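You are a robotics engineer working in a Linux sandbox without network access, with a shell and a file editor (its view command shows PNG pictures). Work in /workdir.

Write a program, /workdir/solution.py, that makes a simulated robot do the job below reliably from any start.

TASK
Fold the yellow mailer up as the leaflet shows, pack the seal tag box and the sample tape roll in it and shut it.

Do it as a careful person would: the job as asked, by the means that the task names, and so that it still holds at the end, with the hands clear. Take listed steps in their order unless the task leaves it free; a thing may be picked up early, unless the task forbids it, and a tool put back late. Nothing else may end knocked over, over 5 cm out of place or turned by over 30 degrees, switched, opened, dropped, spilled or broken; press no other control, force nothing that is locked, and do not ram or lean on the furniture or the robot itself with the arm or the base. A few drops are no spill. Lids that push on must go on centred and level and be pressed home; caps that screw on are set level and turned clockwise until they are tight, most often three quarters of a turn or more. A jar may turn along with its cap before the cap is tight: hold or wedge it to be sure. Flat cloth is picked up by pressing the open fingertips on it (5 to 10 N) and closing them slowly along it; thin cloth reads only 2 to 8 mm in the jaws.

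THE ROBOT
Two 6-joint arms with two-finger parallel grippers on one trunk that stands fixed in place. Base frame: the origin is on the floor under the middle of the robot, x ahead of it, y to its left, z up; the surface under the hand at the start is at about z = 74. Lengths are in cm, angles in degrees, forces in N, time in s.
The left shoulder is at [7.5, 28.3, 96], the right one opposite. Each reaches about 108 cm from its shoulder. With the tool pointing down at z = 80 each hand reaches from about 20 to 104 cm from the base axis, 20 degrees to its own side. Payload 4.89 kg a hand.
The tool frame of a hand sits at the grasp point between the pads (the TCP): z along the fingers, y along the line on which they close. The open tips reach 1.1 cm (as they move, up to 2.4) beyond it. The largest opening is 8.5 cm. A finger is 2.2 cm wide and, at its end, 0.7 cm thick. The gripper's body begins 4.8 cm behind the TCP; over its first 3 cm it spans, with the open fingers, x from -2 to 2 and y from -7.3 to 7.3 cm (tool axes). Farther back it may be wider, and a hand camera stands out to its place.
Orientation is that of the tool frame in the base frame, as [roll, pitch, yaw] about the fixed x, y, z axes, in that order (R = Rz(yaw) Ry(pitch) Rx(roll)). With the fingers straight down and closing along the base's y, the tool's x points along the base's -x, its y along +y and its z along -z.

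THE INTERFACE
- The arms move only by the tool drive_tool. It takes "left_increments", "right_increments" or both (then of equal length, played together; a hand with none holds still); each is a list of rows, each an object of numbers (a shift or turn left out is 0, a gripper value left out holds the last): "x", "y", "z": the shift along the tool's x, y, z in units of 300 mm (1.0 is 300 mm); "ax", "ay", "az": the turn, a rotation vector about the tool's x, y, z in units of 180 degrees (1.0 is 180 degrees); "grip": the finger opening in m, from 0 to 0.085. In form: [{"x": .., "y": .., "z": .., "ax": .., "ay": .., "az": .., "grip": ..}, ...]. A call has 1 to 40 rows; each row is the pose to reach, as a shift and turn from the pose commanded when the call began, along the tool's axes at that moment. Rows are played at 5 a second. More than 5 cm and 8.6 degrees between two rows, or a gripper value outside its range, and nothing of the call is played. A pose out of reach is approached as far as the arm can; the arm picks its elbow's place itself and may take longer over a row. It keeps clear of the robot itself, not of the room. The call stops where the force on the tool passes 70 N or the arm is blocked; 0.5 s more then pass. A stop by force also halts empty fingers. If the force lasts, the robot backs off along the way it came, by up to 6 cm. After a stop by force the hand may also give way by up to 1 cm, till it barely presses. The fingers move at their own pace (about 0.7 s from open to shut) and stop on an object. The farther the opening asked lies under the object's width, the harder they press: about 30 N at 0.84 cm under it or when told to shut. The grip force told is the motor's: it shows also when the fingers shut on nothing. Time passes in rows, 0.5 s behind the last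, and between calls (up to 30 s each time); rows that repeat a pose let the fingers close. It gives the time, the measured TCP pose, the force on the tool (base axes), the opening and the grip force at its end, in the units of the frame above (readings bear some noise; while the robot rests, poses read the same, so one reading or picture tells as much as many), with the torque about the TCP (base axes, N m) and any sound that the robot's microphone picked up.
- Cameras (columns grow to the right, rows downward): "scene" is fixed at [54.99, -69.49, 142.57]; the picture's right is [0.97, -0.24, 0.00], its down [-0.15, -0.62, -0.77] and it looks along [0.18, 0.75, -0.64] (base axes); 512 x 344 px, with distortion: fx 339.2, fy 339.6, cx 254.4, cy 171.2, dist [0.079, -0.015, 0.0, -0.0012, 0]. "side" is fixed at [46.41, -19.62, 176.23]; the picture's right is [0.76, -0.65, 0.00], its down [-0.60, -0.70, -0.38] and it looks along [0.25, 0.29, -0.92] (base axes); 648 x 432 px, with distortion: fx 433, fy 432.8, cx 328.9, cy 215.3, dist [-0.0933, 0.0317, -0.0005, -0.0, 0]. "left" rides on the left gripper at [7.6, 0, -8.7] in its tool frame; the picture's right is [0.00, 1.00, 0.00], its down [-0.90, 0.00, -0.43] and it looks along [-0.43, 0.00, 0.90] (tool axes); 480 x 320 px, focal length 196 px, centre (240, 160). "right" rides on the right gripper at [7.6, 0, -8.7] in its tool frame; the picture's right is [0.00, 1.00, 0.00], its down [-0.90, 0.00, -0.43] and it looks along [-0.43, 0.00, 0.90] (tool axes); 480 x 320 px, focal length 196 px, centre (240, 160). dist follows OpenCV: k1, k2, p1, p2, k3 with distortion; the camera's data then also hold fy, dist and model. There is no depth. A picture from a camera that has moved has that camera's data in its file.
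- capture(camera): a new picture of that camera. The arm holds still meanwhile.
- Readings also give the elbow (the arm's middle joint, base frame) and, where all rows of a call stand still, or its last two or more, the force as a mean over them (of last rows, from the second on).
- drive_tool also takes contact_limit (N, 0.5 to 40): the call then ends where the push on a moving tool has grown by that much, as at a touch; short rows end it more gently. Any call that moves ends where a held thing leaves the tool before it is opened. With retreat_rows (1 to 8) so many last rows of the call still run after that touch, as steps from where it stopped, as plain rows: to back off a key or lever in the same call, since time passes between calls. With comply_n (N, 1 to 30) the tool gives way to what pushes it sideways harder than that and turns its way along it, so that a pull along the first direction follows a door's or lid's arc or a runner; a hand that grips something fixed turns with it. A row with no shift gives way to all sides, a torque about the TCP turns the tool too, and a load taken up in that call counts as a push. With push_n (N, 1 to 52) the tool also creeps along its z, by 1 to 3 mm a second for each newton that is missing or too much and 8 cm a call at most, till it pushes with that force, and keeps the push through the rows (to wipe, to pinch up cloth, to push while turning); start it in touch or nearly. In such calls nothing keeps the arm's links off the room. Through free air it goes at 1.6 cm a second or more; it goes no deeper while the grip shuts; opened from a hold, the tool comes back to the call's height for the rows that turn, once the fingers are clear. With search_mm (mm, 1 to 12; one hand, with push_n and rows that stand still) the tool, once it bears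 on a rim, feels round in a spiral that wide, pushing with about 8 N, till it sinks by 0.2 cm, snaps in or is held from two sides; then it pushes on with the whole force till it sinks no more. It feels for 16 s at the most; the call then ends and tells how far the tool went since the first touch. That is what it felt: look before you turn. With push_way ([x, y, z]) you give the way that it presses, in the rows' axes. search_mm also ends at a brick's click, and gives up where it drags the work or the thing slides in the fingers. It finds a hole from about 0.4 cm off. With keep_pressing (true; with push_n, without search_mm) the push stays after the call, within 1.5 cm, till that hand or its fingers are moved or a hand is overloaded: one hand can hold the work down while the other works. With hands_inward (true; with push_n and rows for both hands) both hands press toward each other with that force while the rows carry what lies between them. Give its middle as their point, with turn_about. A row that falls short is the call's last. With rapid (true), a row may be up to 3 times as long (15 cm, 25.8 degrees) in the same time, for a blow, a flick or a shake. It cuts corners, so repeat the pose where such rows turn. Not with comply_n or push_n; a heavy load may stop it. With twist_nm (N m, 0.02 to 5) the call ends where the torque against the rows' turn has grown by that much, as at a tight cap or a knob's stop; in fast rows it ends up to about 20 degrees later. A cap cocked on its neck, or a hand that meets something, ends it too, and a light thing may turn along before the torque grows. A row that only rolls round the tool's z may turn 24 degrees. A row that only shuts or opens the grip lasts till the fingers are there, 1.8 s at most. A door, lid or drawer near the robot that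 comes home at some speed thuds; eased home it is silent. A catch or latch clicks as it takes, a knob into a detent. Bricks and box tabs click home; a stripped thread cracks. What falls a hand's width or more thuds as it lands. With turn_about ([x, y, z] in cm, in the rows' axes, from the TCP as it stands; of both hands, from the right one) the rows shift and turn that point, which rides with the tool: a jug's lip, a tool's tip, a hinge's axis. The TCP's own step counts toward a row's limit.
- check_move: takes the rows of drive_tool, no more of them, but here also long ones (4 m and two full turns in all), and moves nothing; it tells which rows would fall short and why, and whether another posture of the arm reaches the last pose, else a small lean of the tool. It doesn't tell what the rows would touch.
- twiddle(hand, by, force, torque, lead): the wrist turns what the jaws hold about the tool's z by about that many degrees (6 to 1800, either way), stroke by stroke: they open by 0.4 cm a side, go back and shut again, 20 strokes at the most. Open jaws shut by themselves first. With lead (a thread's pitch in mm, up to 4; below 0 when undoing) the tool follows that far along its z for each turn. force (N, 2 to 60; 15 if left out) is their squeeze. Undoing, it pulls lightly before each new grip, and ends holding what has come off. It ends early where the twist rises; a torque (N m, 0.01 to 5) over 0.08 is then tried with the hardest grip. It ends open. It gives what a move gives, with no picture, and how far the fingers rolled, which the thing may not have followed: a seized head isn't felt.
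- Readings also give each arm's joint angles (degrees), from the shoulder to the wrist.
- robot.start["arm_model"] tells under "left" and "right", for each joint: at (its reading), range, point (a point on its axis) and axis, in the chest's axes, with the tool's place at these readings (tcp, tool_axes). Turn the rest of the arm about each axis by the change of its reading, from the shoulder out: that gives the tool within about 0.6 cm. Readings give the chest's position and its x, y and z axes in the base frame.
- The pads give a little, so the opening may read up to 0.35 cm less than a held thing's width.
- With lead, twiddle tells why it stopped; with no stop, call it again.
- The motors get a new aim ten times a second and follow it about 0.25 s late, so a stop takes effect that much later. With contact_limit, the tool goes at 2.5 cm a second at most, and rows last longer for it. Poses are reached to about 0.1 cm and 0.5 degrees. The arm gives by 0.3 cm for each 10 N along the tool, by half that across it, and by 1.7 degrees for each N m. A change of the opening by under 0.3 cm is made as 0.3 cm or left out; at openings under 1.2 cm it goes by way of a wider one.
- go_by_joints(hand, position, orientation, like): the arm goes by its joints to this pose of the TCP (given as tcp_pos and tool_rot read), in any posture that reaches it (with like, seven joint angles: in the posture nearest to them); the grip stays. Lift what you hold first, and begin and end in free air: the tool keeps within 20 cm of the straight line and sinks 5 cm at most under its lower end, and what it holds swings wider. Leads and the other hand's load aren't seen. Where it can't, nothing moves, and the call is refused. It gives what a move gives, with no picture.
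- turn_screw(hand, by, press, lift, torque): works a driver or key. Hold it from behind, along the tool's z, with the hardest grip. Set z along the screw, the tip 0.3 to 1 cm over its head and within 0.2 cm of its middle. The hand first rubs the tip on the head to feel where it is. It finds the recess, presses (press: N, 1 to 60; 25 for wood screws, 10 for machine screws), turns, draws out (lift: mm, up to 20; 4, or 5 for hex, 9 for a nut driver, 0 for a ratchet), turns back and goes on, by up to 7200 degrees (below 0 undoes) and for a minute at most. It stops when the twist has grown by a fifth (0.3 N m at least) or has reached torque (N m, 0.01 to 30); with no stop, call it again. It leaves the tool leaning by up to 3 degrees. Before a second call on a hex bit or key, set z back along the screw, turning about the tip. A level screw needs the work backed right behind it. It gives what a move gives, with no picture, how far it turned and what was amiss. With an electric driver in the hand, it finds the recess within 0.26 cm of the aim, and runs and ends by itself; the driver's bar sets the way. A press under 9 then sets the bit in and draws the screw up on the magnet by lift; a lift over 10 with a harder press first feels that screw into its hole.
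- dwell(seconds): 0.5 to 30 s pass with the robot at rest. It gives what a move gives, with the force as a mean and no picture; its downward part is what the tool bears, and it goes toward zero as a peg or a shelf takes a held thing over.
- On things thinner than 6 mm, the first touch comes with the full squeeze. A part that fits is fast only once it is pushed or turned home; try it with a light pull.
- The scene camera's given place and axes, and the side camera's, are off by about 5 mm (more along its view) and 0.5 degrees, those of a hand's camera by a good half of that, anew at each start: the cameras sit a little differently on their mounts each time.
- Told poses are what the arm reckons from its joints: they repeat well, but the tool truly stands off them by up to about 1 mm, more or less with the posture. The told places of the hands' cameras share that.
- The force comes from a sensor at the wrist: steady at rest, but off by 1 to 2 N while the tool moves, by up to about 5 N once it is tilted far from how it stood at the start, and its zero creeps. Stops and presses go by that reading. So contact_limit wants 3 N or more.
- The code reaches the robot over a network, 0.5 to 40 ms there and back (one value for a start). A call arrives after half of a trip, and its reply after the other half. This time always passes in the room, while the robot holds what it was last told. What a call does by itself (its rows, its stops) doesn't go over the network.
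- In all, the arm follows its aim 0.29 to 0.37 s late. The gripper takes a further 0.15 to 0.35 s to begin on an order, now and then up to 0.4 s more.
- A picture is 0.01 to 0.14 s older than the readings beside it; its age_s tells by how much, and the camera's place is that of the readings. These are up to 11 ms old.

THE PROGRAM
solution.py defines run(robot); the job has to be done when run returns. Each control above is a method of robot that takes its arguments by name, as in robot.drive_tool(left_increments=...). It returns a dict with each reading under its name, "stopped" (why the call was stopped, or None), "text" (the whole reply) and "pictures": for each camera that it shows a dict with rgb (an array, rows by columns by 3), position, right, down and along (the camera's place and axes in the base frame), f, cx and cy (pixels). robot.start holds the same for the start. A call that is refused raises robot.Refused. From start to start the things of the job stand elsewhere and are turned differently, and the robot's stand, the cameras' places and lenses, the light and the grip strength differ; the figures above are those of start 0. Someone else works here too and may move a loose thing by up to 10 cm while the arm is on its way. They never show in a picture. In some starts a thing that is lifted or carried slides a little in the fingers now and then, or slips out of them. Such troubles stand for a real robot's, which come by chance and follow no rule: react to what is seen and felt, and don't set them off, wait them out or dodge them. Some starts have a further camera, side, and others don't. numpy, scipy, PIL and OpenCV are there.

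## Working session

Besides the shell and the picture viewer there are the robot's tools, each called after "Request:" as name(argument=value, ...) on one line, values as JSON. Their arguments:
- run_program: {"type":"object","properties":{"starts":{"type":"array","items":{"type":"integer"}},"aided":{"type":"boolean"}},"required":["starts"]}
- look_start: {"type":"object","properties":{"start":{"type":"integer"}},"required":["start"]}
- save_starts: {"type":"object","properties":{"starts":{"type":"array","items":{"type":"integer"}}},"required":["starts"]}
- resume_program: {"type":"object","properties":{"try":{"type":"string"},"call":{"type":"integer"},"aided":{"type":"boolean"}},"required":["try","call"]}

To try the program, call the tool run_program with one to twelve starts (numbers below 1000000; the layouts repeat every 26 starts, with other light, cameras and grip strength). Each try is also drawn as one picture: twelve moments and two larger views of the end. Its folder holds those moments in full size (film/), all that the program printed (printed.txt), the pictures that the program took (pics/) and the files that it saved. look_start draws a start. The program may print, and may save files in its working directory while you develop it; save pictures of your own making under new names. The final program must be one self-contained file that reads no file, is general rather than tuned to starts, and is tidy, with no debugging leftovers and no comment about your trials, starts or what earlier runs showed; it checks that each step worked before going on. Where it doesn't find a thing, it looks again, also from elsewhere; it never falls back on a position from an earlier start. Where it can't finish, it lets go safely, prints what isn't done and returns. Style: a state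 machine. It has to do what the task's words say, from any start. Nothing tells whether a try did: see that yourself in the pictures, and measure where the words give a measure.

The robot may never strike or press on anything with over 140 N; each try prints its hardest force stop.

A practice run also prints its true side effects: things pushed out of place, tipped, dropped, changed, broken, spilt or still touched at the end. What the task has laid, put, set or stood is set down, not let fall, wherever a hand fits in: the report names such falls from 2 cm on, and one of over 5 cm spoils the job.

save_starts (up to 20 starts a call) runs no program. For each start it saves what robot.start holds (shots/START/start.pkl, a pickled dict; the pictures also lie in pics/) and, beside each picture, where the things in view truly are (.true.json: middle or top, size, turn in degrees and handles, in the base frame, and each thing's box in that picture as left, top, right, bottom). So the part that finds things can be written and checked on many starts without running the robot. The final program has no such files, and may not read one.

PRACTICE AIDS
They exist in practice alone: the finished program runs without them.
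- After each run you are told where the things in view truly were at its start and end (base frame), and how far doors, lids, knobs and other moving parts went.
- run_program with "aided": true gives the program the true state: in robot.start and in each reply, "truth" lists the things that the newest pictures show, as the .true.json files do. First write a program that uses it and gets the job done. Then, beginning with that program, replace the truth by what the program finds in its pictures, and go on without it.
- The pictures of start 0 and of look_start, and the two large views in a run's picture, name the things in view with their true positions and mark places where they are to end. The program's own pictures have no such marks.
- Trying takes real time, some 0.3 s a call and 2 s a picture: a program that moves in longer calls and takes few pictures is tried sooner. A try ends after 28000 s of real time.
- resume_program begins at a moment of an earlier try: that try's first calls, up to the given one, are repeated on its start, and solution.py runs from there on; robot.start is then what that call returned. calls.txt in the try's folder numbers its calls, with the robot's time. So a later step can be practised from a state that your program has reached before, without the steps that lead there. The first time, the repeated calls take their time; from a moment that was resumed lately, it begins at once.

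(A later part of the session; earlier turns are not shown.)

```bash
cd /workdir; cat src/c_vision.py src/dev.py
```

```text
# ---------------------------------------------------------------------------------------- seeing

TABLE_TINT = vec(1.4, 1.0, 0.71)        # the table top's red, green and blue in a picture with no colour cast


def hand_parts(opening, own):
    """Boxes, in the tool's axes, that enclose a hand; its own camera sees only the fingers."""
    half, tip = opening / 2, tip_reach(opening)
    parts = []
    for side in (-1, 1):
        parts += [((-1.2, 1.2), (side * (half - 0.1), side * (half + 1.0)), (tip - 4, tip + 0.1)),
                  ((-1.4, 1.4), (side * (half - 0.6), side * (half + 3.4)), (tip - 7, tip - 3.3)),
                  ((-2, 2), (0, side * 7.5), (-9, -4.5))]
    if not own:
        parts += [((-6.5, 10), (-4.6, 4.6), (-12, -7.8))]
        parts += [((-5, 5), (-5, 5), (z - 8, z)) for z in (-8, -16, -24)]
    return [np.array(list(product(*part))) for part in parts]


def filled(polygons, shape):
    mask = np.zeros(shape, np.uint8)
    for polygon in polygons:
        cv2.fillPoly(mask, [np.round(np.clip(polygon, -3000, 3000) * 8).astype(np.int32)], 1, shift=3)
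    return mask > 0


def sample(image, pixels):
    pixels = pixels.astype(np.float32)
    return cv2.remap(image.astype(np.float32), pixels[..., 0], pixels[..., 1], cv2.INTER_LINEAR)


def grown(mask, pixels):
    return cv2.dilate(mask.astype(np.uint8), np.ones((2 * pixels + 1,) * 2, np.uint8)) > 0


def solid(mask):
    """The mask with its cracks and holes filled."""
    outlines = cv2.findContours(grown(mask, 2).astype(np.uint8), cv2.RETR_EXTERNAL, cv2.CHAIN_APPROX_SIMPLE)[0]
    return ~grown(cv2.drawContours(np.zeros(mask.shape, np.uint8), outlines, -1, 1, cv2.FILLED) == 0, 2)


class View:
    """A picture of a hand's camera, split into the colours that matter."""

    def __init__(self, hand, picture, mount, hands):
        self.hand, self.mount = hand, mount
        self.position = np.array(picture['position'], float)
        self.axes = np.array([picture[key] for key in ('right', 'down', 'along')], float)
        self.focal, self.centre = picture['f'], vec(picture['cx'], picture['cy']) - 0.5
        rgb = cv2.GaussianBlur(np.asarray(picture['rgb'], np.float32), (0, 0), 0.7) + 2
        self.size = rgb.shape[:2]
        self.known = ~grown(self.hidden_by(hands), 2)
        red, green, blue = cv2.split(rgb / self.colour_cast(rgb))
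        self.contrast = {'yellow': green - 2 * blue, 'not yellow': 2 * blue - green,
                         'cool': blue - 0.75 * red, 'brown': red - 1.2 * green}
        cool = (self.contrast['cool'] > 0) & (blue > 25)
        self.colour = {'yellow': (self.contrast['yellow'] > 0) & (red < 1.7 * green) & (red > 0.85 * green),
                       'not yellow': (self.contrast['not yellow'] > 0) & (blue > 15), 'cool': cool,
                       'teal': cool & (green > 1.2 * red) & (green < 1.35 * blue) & (blue < 1.25 * green),
                       'purple': cool & (blue > 1.35 * green) & (red > 1.2 * green),
                       'brown': (self.contrast['brown'] > 0) & (green < 1.8 * blue) & (green > 1.1 * blue)}
        self.lacks = {'yellow': self.known & ~solid(self.colour['yellow']), 'cool': self.known & ~cool,
                      'not yellow': self.known & ~self.colour['not yellow']}

    def hidden_by(self, hands):
        """The pixels that the hands may cover."""
        hulls = []
        for hand, (position, axes, opening) in hands.items():
            for part in hand_parts(opening, hand == self.hand):
                corners = position + part @ axes.T
                if ((corners - self.position) @ self.axes[2]).min() > 1.5:
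                    hulls.append(cv2.convexHull(self.project(corners).astype(np.float32))[:, 0])
        return filled(hulls, self.size)

    def colour_cast(self, rgb):
        """The camera's gains for red, green and blue, as the bare table top in the work area shows them."""
        pixels = np.argwhere(self.known[::4, ::4]) * 4
        x, y, _ = self.ground(pixels[:, ::-1]).T
        gains = rgb[tuple(pixels.T)] / TABLE_TINT
        gains /= gains[:, 1:2]
        bare = (np.abs(gains - 1) < 0.35).all(1) & (62 < x) & (x < FAR_LIMIT) & (np.abs(y) < 50)
        return np.median(gains[bare], axis=0) if bare.sum() > 100 else np.ones(3)

    def camera(self, mount=None):
        """The camera's place and axes, given how it sits off its mount: three shifts, three turns."""
        mount = self.mount if mount is None else mount
        return self.position + mount[:3] @ self.axes, cv2.Rodrigues(np.radians(mount[3:]))[0] @ self.axes

    def project(self, points, mount=None):
        position, axes = self.camera(mount)
        local = (points - position) @ axes.T
        return self.centre + self.focal * local[..., :2] / np.maximum(local[..., 2:], 1.0)

    def rays(self, pixels):
        slopes = (np.asarray(pixels, float) - self.centre) / self.focal
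        return np.concatenate([slopes, np.ones_like(slopes[..., :1])], axis=-1) @ self.camera()[1]

    def ground(self, pixels, height=0.0):
        """Where these pixels' rays meet a level plane this far above the table."""
        position, rays = self.camera()[0], self.rays(pixels)
        return position + rays * (TABLE_Z + height - position[2]) / np.minimum(rays[..., 2:], -0.05)

    def patches(self, colour, height):
        """Each patch of this colour: its area in square cm and its middle, were it at this height."""
        mask = self.colour[colour] & self.known
        count, labels, _, middles = cv2.connectedComponentsWithStats(grown(mask, 2).astype(np.uint8))
        for k in range(1, count):
            a, b, c = self.ground(middles[k] + np.array([[0, 0], [1, 0], [0, 1]]), height)
            yield (mask & (labels == k)).sum() * np.linalg.norm(np.cross(b - a, c - a)), a


def rim_gaps(view, colour, polygons, reach):
    """Places on the outline of these polygons, and how far outward of each the colour ends."""
    first = np.concatenate(polygons)
    ends = np.cumsum([len(polygon) for polygon in polygons])
    following = np.concatenate([np.roll(np.arange(end - len(p), end), -1) for end, p in zip(ends, polygons)])
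    sides = first[following] - first
    lengths = np.linalg.norm(sides, axis=1) + 1e-9
    counts = np.clip(np.round(lengths / 4), 1, 60).astype(int)
    index = np.repeat(np.arange(len(first)), counts)
    share = np.concatenate([(np.arange(count) + 0.5) / count for count in counts])[:, None]
    points = first[index] + share * sides[index]
    normals = (sides[:, ::-1] * (1, -1) / lengths[:, None])[index]
    mask = filled(polygons, view.size)
    around = sample(mask, points[:, None] + vec(-4, -2, 2, 4)[:, None] * normals[:, None])
    outward = around[:, :2].mean(1) - around[:, 2:].mean(1)
    normals *= np.sign(outward)[:, None]
    offsets = np.arange(-reach - 2.5, reach + 2.6, 0.5)
    line = points[:, None] + offsets[:, None] * normals[:, None]
    level, known = sample(view.contrast[colour], line), sample(view.known, line) > 0.99
    inner, here, after, outer = level[:, :-10], level[:, 5:-5], level[:, 6:-4], level[:, 10:]
    middle = (inner + outer) / 2
    drops = (inner > 0) & (outer < 0) & (here >= middle) & (np.c_[here[:, 1:] < middle[:, 1:], after[:, -1] < 0])
    drops &= known[:, :-10] & known[:, 10:]
    row, best = np.arange(len(points)), np.where(drops, np.abs(offsets[5:-5]), np.inf).argmin(1)
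    part = np.clip((here - middle)[row, best] / np.maximum((here - after)[row, best], 1e-3), 0, 1)
    good = drops[row, best] & (np.abs(outward) > 0.85)
    return index[good], following[index][good], share[good], normals[good], (offsets[5:-5][best] + part / 2)[good]


def align(views, colour, outline, start, slack, reaches):
    """Varies the values till outline(values, view) lies on the colour's rim in all views."""
    start, slack = np.array(start, float), np.array(slack, float)
    values = start.copy()
    for reach in reaches:
        slopes, gaps = [], []
        for view in views:
            polygons = outline(values, view)
            first, second, share, normals, gap = rim_gaps(view, colour, polygons, reach)
            moves = np.array([np.concatenate(outline(values + nudge, view)) - np.concatenate(polygons)
                              for nudge in np.diag(slack / 1000)]) * 1000
            slopes.append(((moves[:, first] * (1 - share) + moves[:, second] * share) * normals).sum(2).T)
            gaps.append(gap)
        slopes, gaps = np.concatenate(slopes), np.concatenate(gaps)
        change = np.zeros(len(values))
        for _ in range(5):
            weighted = slopes.T / (1 + (4 * (gaps - slopes @ change) / reach) ** 2) / reach
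            change = np.linalg.solve(weighted @ slopes + np.eye(len(values)),
                                     weighted @ gaps + (start - values) / slack)
        values += change * slack
    return values


def agreement(views, colour, outline, values):
    """The share of the thing's outline and of the colour around it that coincide, where they can be seen."""
    both = either = 0
    for view in views:
        drawn = filled(outline(values, view), view.size)
        seen = view.colour[colour] & view.known & grown(drawn, max(3, int(np.sqrt(drawn.sum()) / 4)))
        both += (seen & drawn).sum()
        either += (seen | (drawn & view.lacks[colour])).sum()
    return both / max(either, 50)


def mailer_faces(frame, folds, eye):
    """The corners of each panel's face that is turned to the eye."""
    faces = []
    for name, (_, _, _, corners) in PANELS.items():
        axes, shift = placement(name, folds)
        corners = frame.world(np.array(corners) @ axes[:, :2].T + HINGE_Z * axes[:, 2] + shift)
        normal = frame.axes @ axes[:, 2]
        faces.append(corners + HINGE_Z * np.tanh(10 * normal @ unit(eye - corners[0])) * normal)
    return faces


def mailer_outline(folds, free=()):
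    """The mailer's outline as a function of x, y, yaw and the angles of the free creases."""
    def outline(values, view, mount=None):
        bent = {**folds, **dict(zip(free, values[3:]))}
        return [view.project(face, mount) for face in mailer_faces(Frame(*values[:3]), bent, view.position)]
    return outline


def fit_mailer(views, guess, folds, free=(), reaches=(12, 8, 5, 3, 3)):
    """Refines a guess of the mailer's place. Gives its frame, its folds and the agreement."""
    outline = mailer_outline(folds, free)
    start = [guess.x, guess.y, guess.yaw, *(folds.get(name, 0) for name in free)]
    values = align(views, 'yellow', outline, start, [5, 5, 20] + [6] * len(free), reaches)
    return Frame(*values[:3]), {**folds, **dict(zip(free, values[3:]))}, agreement(views, 'yellow', outline, values)


def read_mailer(views, guess, folds, free, doubts):
    """As fit_mailer, but the free creases are first tried at angles near those expected, and each doubt,
    a group of creases that bend alike, at all angles."""
    frame, folds = fit_mailer(views, guess, folds)[0], dict(folds)
    trials = [([name], folds.get(name, 0.0) + np.arange(-15, 16, 3)) for name in free if [name] not in doubts]
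    for names, angles in trials + [(names, np.arange(-45, 106, 5)) for names in doubts]:
        expected = folds.get(names[0], 0.0)
        if names[0] not in free:
            angles = angles[abs(angles - expected) > 12]

        def merit(angle):
            outline = mailer_outline({**folds, **dict.fromkeys(names, angle)})
            return agreement(views, 'yellow', outline, (frame.x, frame.y, frame.yaw)) - abs(angle - expected) / 15000
        folds.update(dict.fromkeys(names, max([expected, *angles], key=merit)))
    return fit_mailer(views, frame, folds, free)


def search_mailer(views, folds, free=()):
    """Finds the mailer wherever it lies and however it is turned."""
    outline = mailer_outline(folds)

    def middle(masks):
        pixels = [np.argwhere(mask[::3, ::3] & view.known[::3, ::3])[:, ::-1] * 3 for view, mask in zip(views, masks)]
        points = np.concatenate([view.ground(some) for view, some in zip(views, pixels)])
        return points[:, :2].mean(0) if len(points) > 20 else None
    target = middle([grown(~grown(~view.colour['yellow'], 6), 9) & view.colour['yellow'] for view in views])
    if target is None:
        return None, folds, 0.0
    tries = []
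    for yaw in range(-180, 180, 15):
        values = vec(*target, yaw)
        for _ in range(3):
            drawn = middle([filled(outline(values, view), view.size) for view in views])
            values[:2] += 0 if drawn is None else target - drawn
        tries.append((agreement(views, 'yellow', outline, values), Frame(*values)))
    tries.sort(key=lambda entry: -entry[0])
    fits = [fit_mailer(views, frame, folds, free, (20, 20, 12, 8, 5, 3, 3)) for _, frame in tries[:5]]
    return max(fits, key=lambda fit: fit[2])


def calibrate(views, frame):
    """Finds how the cameras sit on their mounts from several views of the flat blank."""
    flat = mailer_outline({})
    own = {hand: slice(3 + 6 * k, 9 + 6 * k) for k, hand in enumerate(HANDS)}
    values = align(views, 'yellow', lambda values, view: flat(values, view, values[own[view.hand]]),
                   [frame.x, frame.y, frame.yaw] + [0] * 12, [5, 5, 20] + [0.3] * 12, (8, 5, 3, 2, 2))
    return Frame(*values[:3]), {hand: values[own[hand]] for hand in HANDS}


def table_edge(views):
    """The table's front edge as a frame on it, square to it; None where too little of it shows."""
    xs, ys = np.arange(40, 80, 0.1), np.arange(-40.0, 40.0)
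    grid = np.stack([*np.meshgrid(xs, ys), np.full((len(ys), len(xs)), TABLE_Z)], axis=-1)
    found = []
    for view in views:
        pixels = view.project(grid)
        brown, level = sample(view.colour['brown'] & view.known, pixels), sample(view.contrast['brown'], pixels)
        floor = sample(view.known & ~view.colour['yellow'], pixels) * (level < 0)
        for y, table, beyond, rise in zip(ys, brown, floor, level):
            k = np.convolve(table > 0.5, np.ones(15), 'valid').argmax()
            if k > 20 and table[k:k + 15].mean() > 0.8 and beyond[k - 20:k - 5].mean() > 0.95:
                found.append((y, xs[k - 8] + 0.1 * (rise[k - 8:k + 8] < rise[[k - 8, k + 8]].mean()).sum() - 0.05))
    if len(found) < 25:
        return None
    y, x = np.array(found).T
    slope, middle = 0.0, np.median(x)
    for width in (2, 1, 0.5, 0.3):
        slope, middle = np.polyfit(y, x, 1, w=1 / (1 + ((x - middle - slope * y) / width) ** 2))
    return Frame(middle, 0, SQUARE - np.degrees(np.arctan(slope)))


class Item:
    """A thing to pack: an upright prism, solid or hollow, that is known by its colour."""

    def __init__(self, name, hand, colour, footprint, height, bore=0.0):
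        self.name, self.hand, self.colour, self.height, self.bore = name, hand, colour, height, bore
        self.footprint = np.c_[footprint, np.zeros(len(footprint))]
        self.width = np.ptp(self.footprint[:, 0])
        self.radius = np.linalg.norm(self.footprint, axis=1).max()
        self.round = bore > 0
        self.frame = None

    def outline(self, values, view):
        """The polygons that it shows in this view at x, y and yaw."""
        frame = Frame(*values)
        low, high, inner = (view.project(frame.world(self.footprint * scale + rise * UP))
                            for scale, rise in ((1, 0), (1, self.height), (self.bore / self.width, self.height)))
        if not self.round:
            return [high] + [np.array([low[k - 1], low[k], high[k], high[k - 1]]) for k in range(len(low))]
        near = frame.local(view.position)
        return [np.array([rim[k - 1], rim[k], high[k], high[k - 1]]) for k in range(len(low)) for rim in (inner, low)
                if rim is inner or (self.footprint[k] + self.footprint[k - 1]) @ near > 0]

    def sightings(self, views):
        """Where patches of its colour and about its size show."""
        return [(view, place) for view in views for area, place in view.patches(self.colour, self.height)
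                if 4 < area < 90 and place[0] < FAR_LIMIT]

    def find(self, views, tint='cool'):
        """The frame in which it lies flat, or None. The tint is what sets it off from its ground."""
        fits = [(0.0, None)]
        for view, place in self.sightings(views):
            for yaw in [SQUARE] if self.round else range(-180, 0, 30):
                values = align([view], tint, self.outline, [*place[:2], yaw], [3, 3, 0.01 if self.round else 40],
                               (10, 8, 6, 4, 3, 2))
                fits.append((agreement([view], tint, self.outline, values),
                             Frame(*values[:2], values[2] % 180 - 180)))
        score, frame = max(fits, key=lambda fit: fit[0])
        self.score = score
        return frame if score > 0.65 else None


def things_to_pack():
    ring = [(2.8 * cos(angle), 2.8 * sin(angle)) for angle in range(0, 360, 30)]
    return [Item('seal tag box', 'left', 'teal', mirrored([(2.3, -3.6), (2.3, 3.6)]), 1.7),
            Item('sample tape roll', 'right', 'purple', ring, 1.8, bore=3.3)]
import pickle
np.set_printoptions(suppress=True, precision=2, linewidth=200)
import builtins
def print(*a):
    with open('log.txt','a') as f: builtins.print(*a,file=f)
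PIV={'front wall':(0,-5.16),'back wall':(0,5.16),'left outer wall':(-9.32,0),'right outer wall':(9.32,0)}
def SH(n): return ''.join(w[0] for w in n.split()) if ' ' in n else n
def fmt(d): return ' '.join('%s=%s'%kv for kv in sorted(d.items()))
class Dev(Job):
    truth={}; count=0; state=''
    def __init__(s,robot):
        robot=Counting(robot); super().__init__(robot); s.robot=robot; s.pics=[]; s.truth={}; s.aided='truth' in robot.start
        s.cams=[c for c in ('side','scene') if c in robot.start.get('pictures',{})] or ['side','scene']
        def picture(camera):
            r=robot.capture(camera=camera); s.take(r); s.pics.append((camera,r['pictures'][camera],dict(s.arms.aim))); return r['pictures'][camera]
        s.arms.picture=picture
    def take(s,r):
        t=r.get('truth')
        if t:
            for x in (t['things'] if isinstance(t, dict) else t): s.truth[x['name']] = x
    def note(s, cams):
        if s.aided:
            for c in cams:
                if c in s.cams or c in HANDS: s.take(s.robot.capture(camera=c))
    def record(s,views):
        if s.folds: s.note(('side',) if 'side' in s.cams else ('scene',))
        s.count+=1; f=s.true_pose()
        pickle.dump(dict(state=s.state,pics=s.pics,truth=s.truth,true=f and (f.x,f.y,f.yaw),box=s.box and (s.box.x,s.box.y,s.box.yaw),folds=dict(s.folds),doubts=s.doubts,open_ends=list(s.open_ends),edge=s.edge and (s.edge.x,s.edge.y,s.edge.yaw),call=CALLS[0],mount=s.mount,packed=s.packed,angles=s.angles()),open('look%02d.pkl'%s.count,'wb'))
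        s.pics=[]; s.last=s.truth; s.truth={}
    def angles(s): return {SH(n.replace('yellow mailer ', '')): round(t['now']) for n, t in s.truth.items() if 'now' in t and abs(t['now'])>1}
    def true_pose(s):
        m=s.truth.get('yellow mailer'); A=[];B=[]
        for n,uv in PIV.items():
            t=s.truth.get('yellow mailer '+n)
            if t: A.append(uv);B.append(t['pivot'][:2])
        if m: A.append((0,0)); B.append(m['centre'][:2])
        if len(A)<2: return m and Frame(*m['centre'][:2],m['yaw'])
        A=np.array(A);B=np.array(B);A0=A-A.mean(0);B0=B-B.mean(0)
        yaw=np.degrees(np.arctan2((A0[:,0]*B0[:,1]-A0[:,1]*B0[:,0]).sum(),(A0*B0).sum()))
        return Frame(*(B.mean(0)-turn(UP,yaw)[:2,:2]@A.mean(0)),yaw)
    def off(s):
        f=s.true_pose(); m=s.truth.get('yellow mailer',{})
        return 'd%s %.1f%s'%(s.box.local(f.origin)[:2],wrap(f.yaw-s.box.yaw),' t%s'%m['tilt'] if m.get('tilt') else '') if f and s.box else ''
    def cmp(s,tag,items=False):
        s.truth=s.last; out=''
        if items:
            out='edge '+('%.2f %.1f'%(s.edge.x,s.edge.yaw) if s.edge else 'none')
            for it in s.items:
                t=s.truth.get(it.name); out+=' | %.2f '%it.score
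                if it.frame: out+='(%.0f %.0f)'%(it.frame.x,it.frame.y)+(' %s'%(t['centre'][:2]-it.frame.origin[:2]) if t else '')
        print('*%d'%s.count,tag,s.box and '(%.1f %.1f %.1f)'%(s.box.x,s.box.y,s.box.yaw),s.off(),fmt(s.angles()),out); s.truth={}
    def dbg(s, tag, cams=('side',)):
        s.truth={}; s.note(cams if 'side' in s.cams else [c.replace('side','scene') for c in cams]); a=s.arms
        its=' '.join('%s%s'%(SH(it.name),s.box.local(s.truth[it.name]['centre'])) for it in s.items if it.name in s.truth and tag=='packed')
        print(' ',tag,s.off(),fmt({k:v for k,v in s.angles().items() if abs(v-s.shown.get(k,0))>1}),its,'L',np.round(s.box.axes.T@a.force('left')),'R',np.round(s.box.axes.T@a.force('right')))
        s.shown={**s.shown,**s.angles()}; s.truth={}
    shown={}
    def first_state(s): return 'survey'
    def enter(s,state):
        s.state=state
        if state!='inspect': print('==',state,s.end if state in('ears','roll_end','wing') else '','t=%d'%s.arms.reply['t'],'c=%d'%CALLS[0])
CALLS=[0]
_drive=Arms.drive
def _d(s,plan,**k):
    _drive(s,plan,**k); t=s.reply['text']
    if s.reply['stopped'] and 'limit' not in k or 'passed its limit' in t: print('   STOP',s.reply['stopped'][:100])
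    for l in t.split('\n'):
        if l.strip() and not l.startswith(('t:','left_','right_','chest','truth','stopped','played','left joints','right joints','stops so far')): print('   #',l[:160])
Arms.drive=_d
class Counting:
    def __init__(s,r): s.r=r; s.start=r.start; s.Refused=r.Refused
    def __getattr__(s,n):
        def f(**k): CALLS[0]+=1; return getattr(s.r,n)(**k)
        return f
Job.show=lambda *a: None

Arms.dbg=lambda s,h,a: s.reply['stopped'] or print('   # resync',h,'%.1f'%a)
```

```bash
cd /workdir; cat src/d_job.py
```

```text
# ---------------------------------------------------------------------------------------- moving

WALL_INSET, FLAP_INSET, PACK_INSET = 6.5, 2.3, 8.0      # from the table's edge to the mailer's middle
LOOKOUTS = (68, 0), (62, -16), (62, 16), (76, 0)        # places to look over the table from
PACK_LIMIT = WING - 0.9                                 # how far out in u things may lie and clear the wings
SQUEEZE = 0.55                                          # how far under a thing's width the jaws are set
FROM_FRONT = attitude(spin=90, side=25, back=-50)       # the right hand reaching in over the table's edge


class Skills:
    """The motions that the job is made of, in the frame of the mailer as it was last seen."""

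    def __init__(self, robot):
        self.arms = Arms(robot)
        self.mount = {hand: np.zeros(6) for hand in HANDS}
        self.box = self.edge = None
        self.folds = {}

    def go(self, hand, path, **options):
        return self.arms.move({hand: path}, **options)

    def ease(self, hand, path, limit=15, hold=0):
        """Goes slowly where there is little room, and gives up at a touch."""
        if not self.go(hand, path, limit=limit, hold=hold):
            raise Setback(f'the {hand} hand met something')

    def pinch(self, hand, pose, least, most):
        """Shuts the fingers on card of about this thickness."""
        self.go(hand, pose, hold=5)
        self.dbg('pinched %.2f' % self.arms.opening(hand), ())
        if not least < self.arms.opening(hand) < most:
            raise Setback(f'the {hand} hand missed its hold')

    def back_off(self):
        """Eases both hands' grips and draws them up from wherever they are."""
        for hand in HANDS:
            self.arms.settle(hand)
            opening = min(self.arms.opening(hand) + 1.2, 8.5) if self.arms.opening(hand) > 0.15 else 0.0
            self.go(hand, self.arms.shifted(hand, opening=opening), hold=3)
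        for hand in HANDS:
            position, axes, opening = self.arms.aim[hand]
            if position[2] < TABLE_Z + 24:
                out = position - 7 * axes[:, 2]
                high = vec(*out[:2], TABLE_Z + 29)
                self.go(hand, [(out, axes, opening), (high, without_lean(axes), opening)], step=1.5)

    def look(self, poses):
        """Takes these hands to their poses and a picture with each."""
        self.arms.move(poses, hold=2)
        views = [View(hand, self.arms.picture(hand), self.mount[hand], self.arms.aim) for hand in poses]
        self.record(views)
        return views

    def overview(self, x=68.0, y=0.0):
        """Pictures from high above this place."""
        middle = Frame(x, y, SQUARE)
        return self.look({HAND[end]: middle.tip((16 * end, 0, 36), attitude(back=8)) for end in ENDS})

    def station(self, inset):
        """The mailer's frame with its middle this far in from the table's edge, square to it."""
        return Frame(*self.edge.world((0, inset, 0))[:2], self.edge.yaw)

    def watch_pose(self, end, from_side=False):
        """The pose from which this end's hand sees the mailer from close by."""
        if from_side:
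            return self.box.tip((end * 20, 4, 17), attitude(spin=95 * end, side=45 * end))
        return self.box.tip((end * 12.5, 3, 25.5), attitude(spin=-10 * end))

    def step_aside(self, working):
        """Takes the other hand out of the way of this one."""
        end = 1 if working == 'left' else -1
        self.go(HAND[end], self.box.tip((end * 26, 0, 24), attitude()))

    def press(self, hand, u, v, axes, newtons, opening=0.0, height=CARD):
        """Comes down on the mailer and pins it to the table."""
        poses = [self.box.against((u, v, height + rise), UP, axes, opening) for rise in (14, 7.5, 0.3)]
        self.go(hand, poses[:2])
        self.go(hand, poses[2], step=1.0)
        self.arms.bear_down(hand, newtons)

    def let_go(self, hand):
        """Lifts a hand that has pinned the mailer."""
        self.arms.settle(hand)
        self.go(hand, [self.arms.shifted(hand, lift * UP) for lift in (0.7, 1.4, 3.0, 13)], step=3)

    def slide(self, goals, middle, across):
        """Slides the mailer through these frames under two fingertips, set this far to each side of a middle."""
        tracks = {end: [frame.world(middle + end * across) for frame in [self.box] + goals] for end in ENDS}
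        for track in tracks.values():
            way = track[-1] - track[-2]
            track.append(track[-1] + 0.6 * way / max(np.linalg.norm(way), 0.3))

        def follow(stages, **options):
            self.arms.move({HAND[end]: [Frame(*track[k][:2], SQUARE).against(
                (0, 0, CARD + rise), UP, attitude(side=12 * end, back=-12)) for k, rise in stages]
                for end, track in tracks.items()}, **options)
        follow([(0, 12), (0, 3.0)])
        follow([(0, -1.1)], step=0.7, hold=1)
        follow([(k + 1, -1.1) for k in range(len(goals) + 1)], step=1.0, hold=2)
        follow([(-1, -0.3), (-1, 0.6), (-1, 10)])
        self.box = goals[-1]

    def grip_pose(self, item, frame, rise, spare):
        """The hand's pose round a thing in this frame, raised so far and with so much room in the jaws."""
        position, axes, _ = frame.tip((0, 0, 0.6 + rise), attitude(back=-13), item.width)
        return position, axes, min(item.width + spare, 8.5)

    def has_grip(self, item):
        return self.arms.reply[item.hand + '_grip_force'] > 5 and abs(self.arms.opening(item.hand) - item.width) < 0.6

    def pick(self, item):
        """Grips a thing, provided that it still lies where it was seen."""
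        frame = item.find(self.look({item.hand: self.grip_pose(item, item.frame, 11, 2.8)}))
        if frame is None or np.linalg.norm(frame.origin - item.frame.origin) > 3:
            return False
        if item.round:
            frame = Frame(frame.x, frame.y, item.frame.yaw)
        else:
            frame = Frame(frame.x, frame.y, item.frame.yaw + wrap(2 * (frame.yaw - item.frame.yaw)) / 2)
        item.frame = frame
        self.go(item.hand, [self.grip_pose(item, frame, rise, 2.8) for rise in (9, 2.4)], step=2)
        if self.go(item.hand, self.grip_pose(item, frame, 0, 2.8), limit=8):
            self.go(item.hand, self.grip_pose(item, frame, 0, -SQUEEZE), hold=5)
        self.dbg('grip %.2f %.1f' % (self.arms.opening(item.hand), self.arms.reply[item.hand + '_grip_force']), ())
        if not self.has_grip(item):
            self.release(item, 2.8, 12)
        return self.has_grip(item)

    def carry(self, item, stages):
        """Takes the held thing through these (frame, rise). Tells whether it is still held."""
        poses = [self.grip_pose(item, frame, rise, -SQUEEZE) for frame, rise in stages]
        return self.go(item.hand, poses, step=2.5, carrying=True) and self.has_grip(item)

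    def set_down(self, item, frame, floor):
        """Lowers the held thing till it bears. Tells whether that was on this floor, or on a flat thing there."""
        poses = [self.grip_pose(item, frame, floor + rise, -SQUEEZE) for rise in (2.5, 0.6, -0.15)]
        height = self.arms.aim[item.hand][0][2]
        self.go(item.hand, [pose for pose in poses if pose[0][2] < height], step=0.5, limit=6, carrying=True)
        self.dbg('set down %.2f' % (self.arms.aim[item.hand][0][2] - poses[-1][0][2]), ())
        return self.arms.aim[item.hand][0][2] < poses[-1][0][2] + 2.4

    def release(self, item, spare, rise):
        """Opens the jaws so much wider than the thing and draws the hand back."""
        self.go(item.hand, self.arms.shifted(item.hand, opening=min(item.width + spare, 8.5)), hold=3)
        self.go(item.hand, self.arms.shifted(item.hand, -rise * self.arms.aim[item.hand][1][:, 2]), step=2.5)

    def stow(self, item, u):
        """Brings the held thing over the end wall and sets it on the mailer's floor, or else back beside it."""
        def at(u, v):
            return Frame(*self.box.world((u, v, 0))[:2], self.box.yaw)
        beside, above = at(19 * np.sign(self.box.local(item.frame.origin)[0]), -0.3), at(u, 0)
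        held = self.carry(item, [(item.frame, 1.0), (beside, 1.0), (beside, 8.2), (above, 8.2)])
        if held and not self.set_down(item, at(u, 0.3), CARD) and self.has_grip(item):
            if self.carry(item, [(above, 8.2), (beside, 8.2), (beside, 3.0)]):
                self.set_down(item, beside, 0.0)
        self.release(item, 0.8, 12)

    def span(self, item):
        """The least and the greatest u that a thing covers."""
        us = [self.box.local(corner)[0] for corner in item.frame.world(item.footprint)]
        return min(us), max(us)

    def nudge(self, item):
        """Pushes a thing along the floor to the left end, with a fifth to spare as the mailer creeps too."""
        (left, right), v = self.span(item), self.box.local(item.frame.origin)[1]
        axes, first, last = attitude(back=-13), min(right + 2.2, 4.6), right + 0.9 - 1.2 * (left + PACK_LIMIT)
        self.go(item.hand, [self.box.tip((first, v - 0.2 * z, z), axes) for z in (16, 7.5)])
        self.ease(item.hand, self.box.tip((first, v, 1.0), axes), limit=6)
        self.go(item.hand, [self.box.tip((last, v, 1.0), axes), self.box.tip((last + 0.6, v, 1.2), axes)], step=0.8)
        self.go(item.hand, self.box.tip((last + 0.6, v - 3, 15), axes))

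    def pull_clear(self, item):
        """Drags a thing away from the mailer's end under a fingertip."""
        u, v, _ = self.box.local(item.frame.origin)
        end = np.sign(u)
        axes = attitude(side=20 * end)
        self.go(item.hand, [self.box.tip((u + 3 * end, v, 16), axes), self.box.tip((u, v, 8), axes)])
        self.go(item.hand, self.box.against((u, v, 0.9), UP, axes), step=1.0, limit=5)
        self.dbg('touch %.1f' % self.box.local(self.arms.aim[item.hand][0])[2], ())
        pressing = self.box.local(self.arms.aim[item.hand][0])[2] + tip_reach(0) * axes[2, 2] - 0.3
        stages = (0, pressing), (6, min(pressing, 1.8)), (10, min(pressing, 1.8)), (10, 12)
        self.go(item.hand, [self.box.tip((u + end * out, v, z), axes) for out, z in stages], step=0.8)

    def reach_under_front(self):
        """Brings the right fingertip under the front wall where it overhangs the table."""
        box = self.box
        self.go('right', [box.tip((17, -9, 14), attitude(spin=60, side=15, back=-15)),
                          box.tip((16.5, -11, 3), attitude(spin=90, side=25, back=-40))])
        self.ease('right', box.tip((16, -11, -2.4), FROM_FRONT))
        self.go('right', box.tip((4, -10.4, -2.4), FROM_FRONT), step=1.5)

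    def leave_by_right(self):
        self.go('right', [self.box.tip((17.5, -10.5, 3), attitude(spin=90, side=25, back=-42)),
                          self.box.tip((20, -8, 15), attitude(spin=45, side=15, back=-10))])

    def crease_back_wall(self):
        """Pins the back wall and lifts all that lies in front of it, so that the lid will stand off the table."""
        def lift(angle):
            along, normal = vec(0, -cos(angle), sin(angle)), vec(0, -sin(angle), -cos(angle))
            return self.box.against(vec(4, BACK, 0) + 15 * along, normal, FROM_FRONT)
        self.press('left', -3, 9.2, attitude(spin=-90, side=-12, back=8), 20)
        self.reach_under_front()
        self.go('right', [lift(a) for a in steps(0, 62, 5)], step=1.5, hold=3)
        self.dbg('lifted')
        self.go('right', [lift(a) for a in steps(62, 12, 8)], step=2.5)
        self.leave_by_right()
        self.let_go('left')
        self.folds['back'] = 25

    def push_lid(self, angle, out=0.0):
        """The right hand's pose that bears the lid with the back wall at this angle."""
        u, v, side, back = interpolate(angle, (45, 7.8, 23.2, 52, 0), (75, 7.8, 23.6, 42, 12), (95, 5, 24, 20, 12),
                                 (110, 3, 22.5, 8, 12), (134, 2, 15.5, 0, 18), (140, 2, 10, 0, 20))
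        edge, normal = on_panel('back', u + out, v, {'back': angle})
        self.show({'back': angle}, 'tuck' if v > 21 else 'lid back')
        return self.box.under(edge, normal, attitude(side=side, back=back), interpolate(angle, (75, 2.4), (110, 0))[0])

    def push_front(self, angle):
        """The right hand's pose that bears the front wall at this angle."""
        self.show({'front': angle}, 'front')
        return self.box.against(*on_panel('front', 4.0, -9.9, {'front': angle}), FROM_FRONT)

    def hold_base(self):
        """Pins the mailer by its floor."""
        self.press('left', -5.2, 0.3, attitude(side=-4, back=-15), 35)

    def reach_under_lid(self):
        """Brings the right fingertip in under the lid from the side. Gives the angle at which it is there."""
        angle = np.clip(self.folds['back'] - 11, 13, 75)
        self.go('right', [self.box.tip((24, 4, 22), attitude(side=30)), self.push_lid(angle + 6, 9)])
        self.go('right', [self.push_lid(angle, 4), self.push_lid(angle)], step=1.5)
        return angle

    def lift_lid(self):
        """Raises the back wall by the lid, so that it springs back to about half way."""
        self.go('right', [self.push_lid(a) for a in steps(self.reach_under_lid(), 92, 5)], step=1.8, hold=2)
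        self.dbg('lid up')
        self.go('right', [self.push_lid(a) for a in steps(92, 38, 7)] + [self.push_lid(38, 8)], step=2.5)
        self.go('right', self.box.tip((24, 4, 22), attitude(side=30)))
        self.folds['back'] = 39

    def lift_front(self):
        """Raises the front wall, so that it springs back to about half way."""
        self.reach_under_front()
        self.go('right', [self.push_front(a) for a in steps(-10, 104, 10)], step=0.9, hold=2)
        self.dbg('front up')
        self.go('right', [self.push_front(a) for a in steps(104, 20, 15)])
        self.leave_by_right()
        self.folds['front'] = 49

    def overfold_back_wall(self):
        """Bends the back wall so far forward that it springs back to upright."""
        self.press('left', -19, 0, attitude(spin=-90, side=-15), 30, opening=6.0)
        angles = np.r_[steps(self.reach_under_lid(), 134, 5), steps(136, 140, 2), steps(144, 162, 3)]
        self.go('right', [self.push_lid(a) for a in angles], step=1.8)
        self.arms.wait(5)
        self.dbg('back over')
        self.go('right', [self.push_lid(a) for a in angles[::-1] if a > 78] + [self.push_lid(78, 10)], step=2)
        self.go('right', self.box.tip((18, 6, 27), attitude(side=10)))
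        self.folds['back'] = 91
        self.let_go('left')

    def holding_front(self, end, angle, opening, out=0.0):
        """The pose of this end's hand astride the front wall, with the wall at this angle."""
        axes, shift = placement('front', {'front': angle})
        self.show({'front': angle}, 'front')
        return self.box.tip(axes @ vec(5 * end, FRONT - 2.4 - out, HINGE_Z) + shift,
                            attitude(spin=90 * end, side=18 * end, back=angle - 90), opening)

    def take_front(self, end, upright):
        """Takes the front wall near this end and holds it at this angle."""
        hand, rest = HAND[end], self.folds['front']
        self.go(hand, [self.holding_front(end, angle, 2.6, out) for angle, out in ((80, 11), (rest, 5.2))], step=3)
        self.ease(hand, self.holding_front(end, rest, 2.6, 0.1))
        self.pinch(hand, self.holding_front(end, rest, 0), 0.15, 0.6)
        self.go(hand, [self.holding_front(end, a, 0) for a in steps(rest, upright, 6)], swing=6, hold=2)
        self.folds['front'] = upright
        self.dbg('front upright')

    def leave_front(self, end, rest):
        """Eases the front wall back to where it rests and lets go of it."""
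        hand = HAND[end]
        self.go(hand, [self.holding_front(end, a, 0) for a in steps(self.folds['front'], rest, 7)])
        self.go(hand, self.arms.shifted(hand, opening=2.6), hold=3)
        stages = (rest, 5.5), (max(rest, 80), 11)
        self.go(hand, [self.holding_front(end, angle, 2.6, out) for angle, out in stages], step=3)
        self.folds['front'] = rest

    def drag(self, hand, goal):
        """Takes the mailer, which this hand grips, along the table to the goal."""
        position, axes, opening = self.arms.aim[hand]
        self.go(hand, (goal.world(self.box.local(position)), goal.axes @ self.box.axes.T @ axes, opening),
                step=0.8, swing=2, hold=2)
        self.box = goal

    def right_back_wall(self, end):
        """Nudges the back wall upright again by the top of the lid."""
        def push(angle):
            return self.box.against(*on_panel('back', 2 * end, 24, {'back': angle}), attitude(side=10 * end, back=14))
        self.go(HAND[end], [self.box.tip((end * 20, 0, 26), attitude(side=10 * end)),
                            self.box.tip((end * 18, 13, 24), attitude(side=10 * end, back=14)), push(68)])
        self.go(HAND[end], [push(a) for a in steps(68, 99, 6)], step=1.8, hold=3)
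        self.dbg('back pushed')
        self.go(HAND[end], [push(88), push(78), self.box.tip((end * 18, 10, 26), attitude(side=10 * end, back=14)),
                            self.box.tip((end * 24, -6, 18), attitude())])
        self.dbg('back free')

    def fold_ears(self, end):
        """Overfolds both ears with a fingertip. It pushes low and a little upward, which keeps the ear's
        tip out of the slot in the floor."""
        box, hand = self.box, HAND[end]
        for side, wall in ((1, 'back'), (-1, 'front')):
            ear = f'{hand} {wall} ear'

            def push(angle, gap=0.0):
                point, normal = on_panel(ear, end * (EAR + 3.7), side * 7.4, {'back': 81, 'front': 87, ear: angle})
                lean = interpolate(angle, (-50, 25), (20, 8), (90, 0), (155, -25))[0]
                self.show({ear: angle, 'back': 85}, ear)
                return box.against(point + gap * normal, normal, attitude(side=55 * end, back=side * lean))
            wide = [box.tip((end * 21, 0, 8), attitude(side=45 * end)),
                    box.tip((end * 18, side * 11, 4), attitude(side=55 * end, back=side * 25))]
            self.go(hand, wide + [push(-45, 1.0)])
            self.ease(hand, [push(a) for a in steps(-45, 155, 12)], limit=14, hold=8)
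            self.dbg('ear over')
            clear = box.tip((end * 15, 0, 4), attitude(side=55 * end))
            self.go(hand, [push(a, 0.3) for a in steps(155, 85, 15)] + [clear], step=2)
            self.folds[ear] = 86
        self.go(hand, box.tip((end * 22, -4, 14), attitude(side=20 * end)))

    def lift_flap(self, end):
        """Lifts the end flap from under the table's edge till it stands against the ears."""
        box, hand = self.box, HAND[end]
        outer = hand + ' outer'
        axes = attitude(spin=90 * end, side=10 * end, back=-47)
        self.go(hand, [box.tip((end * 20, -6, 12), attitude(spin=70 * end, side=10 * end, back=-20)),
                       box.tip((end * 20, -6.5, 2), attitude(spin=90 * end, side=10 * end, back=-38))], step=2.5)
        way_under = (-6.3, -1.2), (-5.2, -2.2), (-4, -2.2)
        self.ease(hand, [box.tip((end * 20, v, z), axes) for v, z in way_under], limit=10)

        def raised(angle):
            spin, side, back, u, v = interpolate(angle, (30, 90, 10, -47, 20, -4.8), (55, 74, 32, -38, 20, -4.8),
                                           (72, 40, 28, -25, 20.3, -3.2), (90, 0, 12, -15, 20.6, -1.5))
            self.show({outer: angle}, hand + ' inner')
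            return box.under(*on_panel(outer, end * u, v, {outer: angle}), attitude(end * spin, end * side, back), 1.9)
        self.go(hand, [raised(x) for x in steps(0, 90, 5)], step=1.4, swing=7)
        self.dbg('lift')

    def astride(self, end, z, opening, side=0.0):
        """The pose of this end's hand with the end wall between its fingers and their tips this high."""
        self.show(dict.fromkeys(flap_of(end), 90), ' '.join(flap_of(end)))
        v, back = interpolate(z, (2.1, 3.0, -36), (3.6, -0.7, -15), (8, -1.5, -15))
        return self.box.tip((end * EAR, v, z), attitude(side=end * side, back=back), opening)

    def roll_flap(self, end):
        """Tips the upright flap over the ears and brings it down between the fingers."""
        self.go(HAND[end], [self.astride(end, 9.8, 0, 8), self.astride(end, 8.3, 6, 8)], step=0.3, hold=3)
        self.go(HAND[end], [self.astride(end, 3.6, 6, 6), self.astride(end, 1.9, 6)], step=0.7)
        self.dbg('in')

    def catch_flap(self, end):
        """Takes a flap that has sprung half open between the fingers again."""
        def around(angle, opening, out=0.0):
            axes = attitude(side=end * (105 - angle), back=-15)
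            point, normal = on_panel(HAND[end] + ' outer', end * (OUTER + 4.3), -1, {HAND[end] + ' outer': angle})
            self.show({**dict.fromkeys(flap_of(end), 55), HAND[end] + ' outer': angle}, ' '.join(flap_of(end)))
            return self.box.tip(point + 0.2 * normal + end * opening / 2 * axes[:, 1] - out * axes[:, 2], axes, opening)
        rest = np.clip(self.bent(HAND[end] + ' outer') - 6, 38, 70)
        self.go(HAND[end], [self.box.tip((end * 22, -3, 18), attitude(side=end * 30), 7), around(rest, 7, 7)], step=3)
        self.ease(HAND[end], around(rest, 7))
        self.go(HAND[end], [around(a, 7) for a in steps(rest, 88, 6)] + [around(88, 4.2)], step=0.4, swing=4)
        self.dbg('caught')
        self.go(HAND[end], self.astride(end, 1.9, 4.5), step=0.5, swing=4)
        self.dbg('in')

    def latch_flap(self, end):
        """Squeezes the rolled flap onto the ears and bears down till its tab clicks. Gives the angle
        at which the flap should now stand."""
        hand, clicks = HAND[end], self.arms.clicks
        for squeeze, depth in (0.6, -1.0), (0.7, -1.3), (0.4, -1.0), (0.6, -1.4):
            closing = (1.9, 4.5), (1.9, 3.0), (2.0, 1.8), (2.1, squeeze, 2)
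            self.go(hand, [self.astride(end, *stage) for stage in closing], step=0.1, hold=5)
            thickness = self.arms.opening(hand)
            self.dbg('pinch %.1f %.1f' % (thickness, self.arms.reply[hand + '_grip_force']))
            if 0.75 < thickness < 1.25:
                self.go(hand, self.astride(end, depth, squeeze, 2), step=0.2, hold=4)
                self.dbg('down %.2f' % self.box.local(self.arms.measured(hand)[0] + 2.4 * self.arms.measured(hand)[1][:, 2])[2])
                self.go(hand, self.astride(end, 1.7, squeeze, 2), step=0.5)
            if thickness < 0.75 or self.arms.clicks > clicks:
                break
        self.go(hand, self.astride(end, 1.9, 2.6), hold=3)
        self.go(hand, [self.astride(end, z, 2.6) for z in (3.6, 10)], step=2)
        self.dbg('free')
        return 90 if self.arms.clicks > clicks else 50 if thickness > 0.75 else 0

    def holding_end(self, end, rise, opening):
        """The pose of this end's hand astride its finished end wall."""
        return self.box.tip((end * EAR, -1.6 - 0.4 * rise, 3.2 + rise), attitude(back=-25), opening)

    def take_end(self, end):
        """Holds the mailer by a finished end wall."""
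        self.go(HAND[end], [self.holding_end(end, rise, 3.4) for rise in (12, 4.8)], step=3)
        self.ease(HAND[end], self.holding_end(end, 0, 3.4))
        self.pinch(HAND[end], self.holding_end(end, 0, 0), 0.6, 1.6)

    def leave_end(self, end):
        self.go(HAND[end], self.holding_end(end, 0, 2.6), hold=3)
        clear = self.box.tip((end * 24, -8, 16), attitude(back=-10))
        self.go(HAND[end], [self.holding_end(end, 5, 2.6), clear], step=3)

    def fold_wing(self, end):
        """Overfolds a wing of the upright lid with a fingertip."""
        box, hand = self.box, HAND[end]
        wing = hand + ' wing'

        def push(angle, gap=0.0):
            lid = interpolate(angle, (0, 0), (25, 8), (90, 0), (160, -6))[0]
            point, normal = on_panel(wing, end * 12.3, 16.6, {'back': 89, 'lid': lid, wing: angle})
            self.show({'lid': lid, wing: angle}, wing)
            lean = interpolate(angle, (0, 18), (90, -5), (160, -28))[0]
            return box.against(point + gap * normal, normal, attitude(side=55 * end, back=lean))
        self.go(hand, [box.tip((end * 22, 2, 14), attitude(side=45 * end)),
                       box.tip((end * 18, 9, 13), attitude(side=55 * end, back=18)), push(-10, 1.0)])
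        self.go(hand, [push(a) for a in steps(-10, 162, 12)], step=1.0, hold=8)
        self.dbg('wing over')
        clear = box.tip((end * 15, -2, 12), attitude(side=55 * end))
        self.go(hand, [push(a, 0.3) for a in steps(162, 85, 15)] + [clear], step=2)
        self.folds[wing] = 88
        self.go(hand, box.tip((end * 22, -6, 16), attitude(side=15 * end)))

    def crease_tuck(self):
        """Takes the tuck by its faces and bends it just so far that its spring will hold the lid shut."""
        box = self.box

        def grip(tuck, opening, out=0.0):
            lid = -15 * min(1, tuck / 100)
            axes, shift = placement('tuck', {'back': 89, 'lid': lid, 'tuck': tuck})
            self.show({'lid': lid, 'tuck': tuck}, 'tuck')
            return box.tip(axes @ vec(4, TUCK + 2.0 + out, HINGE_Z) + shift,
                           attitude(spin=90, back=1 - lid - tuck), opening)
        self.go('right', [box.tip((16, -2, 26), attitude(spin=45)), grip(0, 5, 6), grip(0, 5)], step=3)
        self.pinch('right', grip(0, 0), 0.15, 0.6)
        self.go('right', [grip(a, 0) for a in steps(0, 108, 6)], swing=6, hold=3)
        self.dbg('tuck over')
        self.go('right', [grip(a, 0) for a in steps(108, 58, 7)])
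        self.go('right', grip(58, 3), hold=3)
        self.go('right', grip(58, 3, 6), step=2)
        self.folds['tuck'] = 56

    def spanning(self, front, back):
        """The right hand's pose with its fingertips at these two points."""
        _, run, climb = back - front
        return self.box.tip((front + back) / 2, attitude(spin=90, back=-np.degrees(np.arctan2(climb, run))),
                            np.hypot(run, climb))

    def squeeze_tuck(self):
        """Folds the tuck under the lid between the right hand's fingers, with the lid half way down."""
        def squeezing(lid, tuck, reach, rise=0.0):
            self.show({'lid': lid, 'tuck': tuck}, 'tuck lid')
            front, hinge, corner = on_tuck(lid, tuck, reach), on_lid(lid, 0), on_lid(lid, TUCK - LID)
            width = max(np.interp(front[2], (hinge[2], corner[2]), (hinge[1], corner[1])) - front[1], 4.2)
            return self.spanning(front + rise * UP, front + vec(0, width, rise))
        ajar, rest = max(self.bent('lid'), 0), max(self.bent('tuck'), 56)
        self.go('right', [self.box.tip((6, -2, 27), attitude(spin=90, back=-20), 4), squeezing(ajar, rest, 3.8, 4)])
        path = [squeezing(ajar + lid, max(tuck, rest), 3.8) for lid, tuck in ((0, 56), (4, 75), (9, 92), (15, 108))]
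        self.go('right', path + [squeezing(lid, 112, 3.4) for lid in steps(min(ajar + 20, 42), 42, 5)], step=0.7)
        self.dbg('lid 42')

    def swing_lid_down(self):
        """Guides the squeezed tuck in behind the front wall, lets it go there and bears the lid down."""
        def guiding(lid, tuck, reach):
            self.show({'lid': lid, 'tuck': tuck}, 'tuck lid')
            return self.spanning(on_tuck(lid, tuck, reach), on_lid(lid, 5.8))

        def bearing(lid):
            self.show({'lid': lid, 'tuck': 180 - lid}, 'tuck lid')
            return self.spanning(on_lid(lid, 5.8) - vec(0, 7, 0), on_lid(lid, 5.8))
        stages = (50, 114, 3.1), (57, 116, 2.9), (63, 116, 2.7), (69, 113, 2.45), (75, 109, 2.2)
        self.go('right', [guiding(*stage) for stage in stages], step=0.3, swing=3, hold=2)
        self.dbg('lid 74')
        self.go('right', bearing(78), step=0.25, swing=3, hold=2)
        self.dbg('lid 78')
        self.go('right', bearing(95), step=0.25, hold=2)
        self.dbg('down')
        self.go('right', self.arms.shifted('right', 6 * UP), step=0.7)
        self.folds.update({'lid': 90, 'tuck': 90})

    def hold_corner(self):
        """Pins the mailer by the top of its left front corner, which the lid leaves free."""
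        self.press('left', -8.6, FRONT, attitude(side=-45), 13, height=6.3)

    def open_lid(self):
        """Hooks a fingertip under the tuck and bends the lid back, so that it stands nearly upright again."""
        axes = attitude(side=65)

        def lifting(lid, out=0.0):
            self.show({'lid': lid}, 'tuck')
            edge, normal = on_panel('tuck', 7.76 + out, TUCK + 2.2, {**self.folds, 'lid': lid})
            return self.box.under(edge - CARD * normal, -normal, axes, 2.2)
        first = self.bent('lid') + 7
        self.go('right', [self.box.tip((24, -6, 16), attitude(side=40)), lifting(first, 6)])
        self.ease('right', lifting(first))
        self.go('right', [lifting(lid) for lid in steps(first, -32, 6)], step=1.2, hold=8)
        self.dbg('lid back')
        self.go('right', [lifting(lid) for lid in steps(-32, 20, 8)] + [lifting(20, 7)], step=2)
        self.folds['lid'] = 2

    def press_top(self, end, u, v, height, most):
        """Presses the shut mailer's top at this place with one end's hand, to this height or with this force."""
        hand, poses = HAND[end], [self.box.tip((u, v, z), attitude(spin=90 * end)) for z in (13, 9, height)]
        self.step_aside(hand)
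        self.go(hand, poses[:2], step=2, hold=2)
        self.go(hand, poses[2], limit=most)
        self.dbg('pressed')
        self.go(hand, poses[0], step=1.5)
```

```bash
cd /workdir; ls runs | tail -30; ls runs/056_start303 runs/056_start303/pics | head -120; grep -n -i "capture" runs/056_start303/calls.txt | tail -30 | cut -c1-150
```

```text
051_start132
051_start211
051_start212
051_start213
051_start214
051_start215
051_start216
051_start217
051_start218
051_start219
051_start220
051_start221
052_start211
052_start213
052_start216
053_start216
054_start216
055_start216
056_start300
056_start301
056_start302
056_start303
056_start304
056_start305
056_start306
056_start307
056_start308
056_start309
056_start310
056_start311
runs/056_start303:
calls.txt
film
film.png
pics
printed.txt
solution.py

runs/056_start303/pics:
000_left.json
000_left.png
000_right.json
000_right.png
000_scene.json
000_scene.png
000_side.json
000_side.png
002_left.json
002_left.png
003_right.json
003_right.png
006_right.json
006_right.png
017_left.json
017_left.png
018_right.json
018_right.png
026_left.json
026_left.png
027_right.json
027_right.png
030_left.json
030_left.png
031_right.json
031_right.png
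033_left.json
033_left.png
034_right.json
034_right.png
037_left.json
037_left.png
038_right.json
038_right.png
059_right.json
059_right.png
069_right.json
069_right.png
081_left.json
081_left.png
082_right.json
082_right.png
100_left.json
100_left.png
101_right.json
101_right.png
117_left.json
117_left.png
123_left.json
123_left.png
124_right.json
124_right.png
140_right.json
140_right.png
146_left.json
146_left.png
147_right.json
147_right.png
170_right.json
170_right.png
175_left.json
175_left.png
176_right.json
176_right.png
194_left.json
194_left.png
200_left.json
200_left.png
201_right.json
201_right.png
204_left.json
204_left.png
214_left.json
214_left.png
215_right.json
215_right.png
222_left.json
222_left.png
223_right.json
223_right.png
226_right.json
226_right.png
236_left.json
236_left.png
237_right.json
237_right.png
249_left.json
249_left.png
250_right.json
250_right.png
262_left.json
262_left.png
263_right.json
263_right.png
277_left.json
277_left.png
278_right.json
278_right.png
292_left.json
292_left.png
293_right.json
293_right.png
303_right.json
303_right.png
319_left.json
319_left.png
320_right.json
320_right.png
330_right.json
330_right.png
345_left.json
135:135 367.2 s capture
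140:140 376.1 s capture
141:141 376.1 s capture
157:157 423.8 s capture
162:162 432.7 s capture
163:163 432.8 s capture
166:166 437.5 s capture
175:175 457.9 s capture
176:176 457.9 s capture
183:183 471.2 s capture
184:184 471.2 s capture
187:187 475.9 s capture
196:196 495.6 s capture
197:197 495.6 s capture
208:208 523.8 s capture
209:209 523.9 s capture
220:220 551.6 s capture
221:221 551.6 s capture
234:234 585.2 s capture
235:235 585.2 s capture
248:248 620.8 s capture
249:249 620.8 s capture
258:258 647.9 s capture
273:273 686.9 s capture
274:274 687.0 s capture
283:283 714.1 s capture
297:297 751.5 s capture
298:298 751.5 s capture
308:308 778.9 s capture
309:309 778.9 s capture
```

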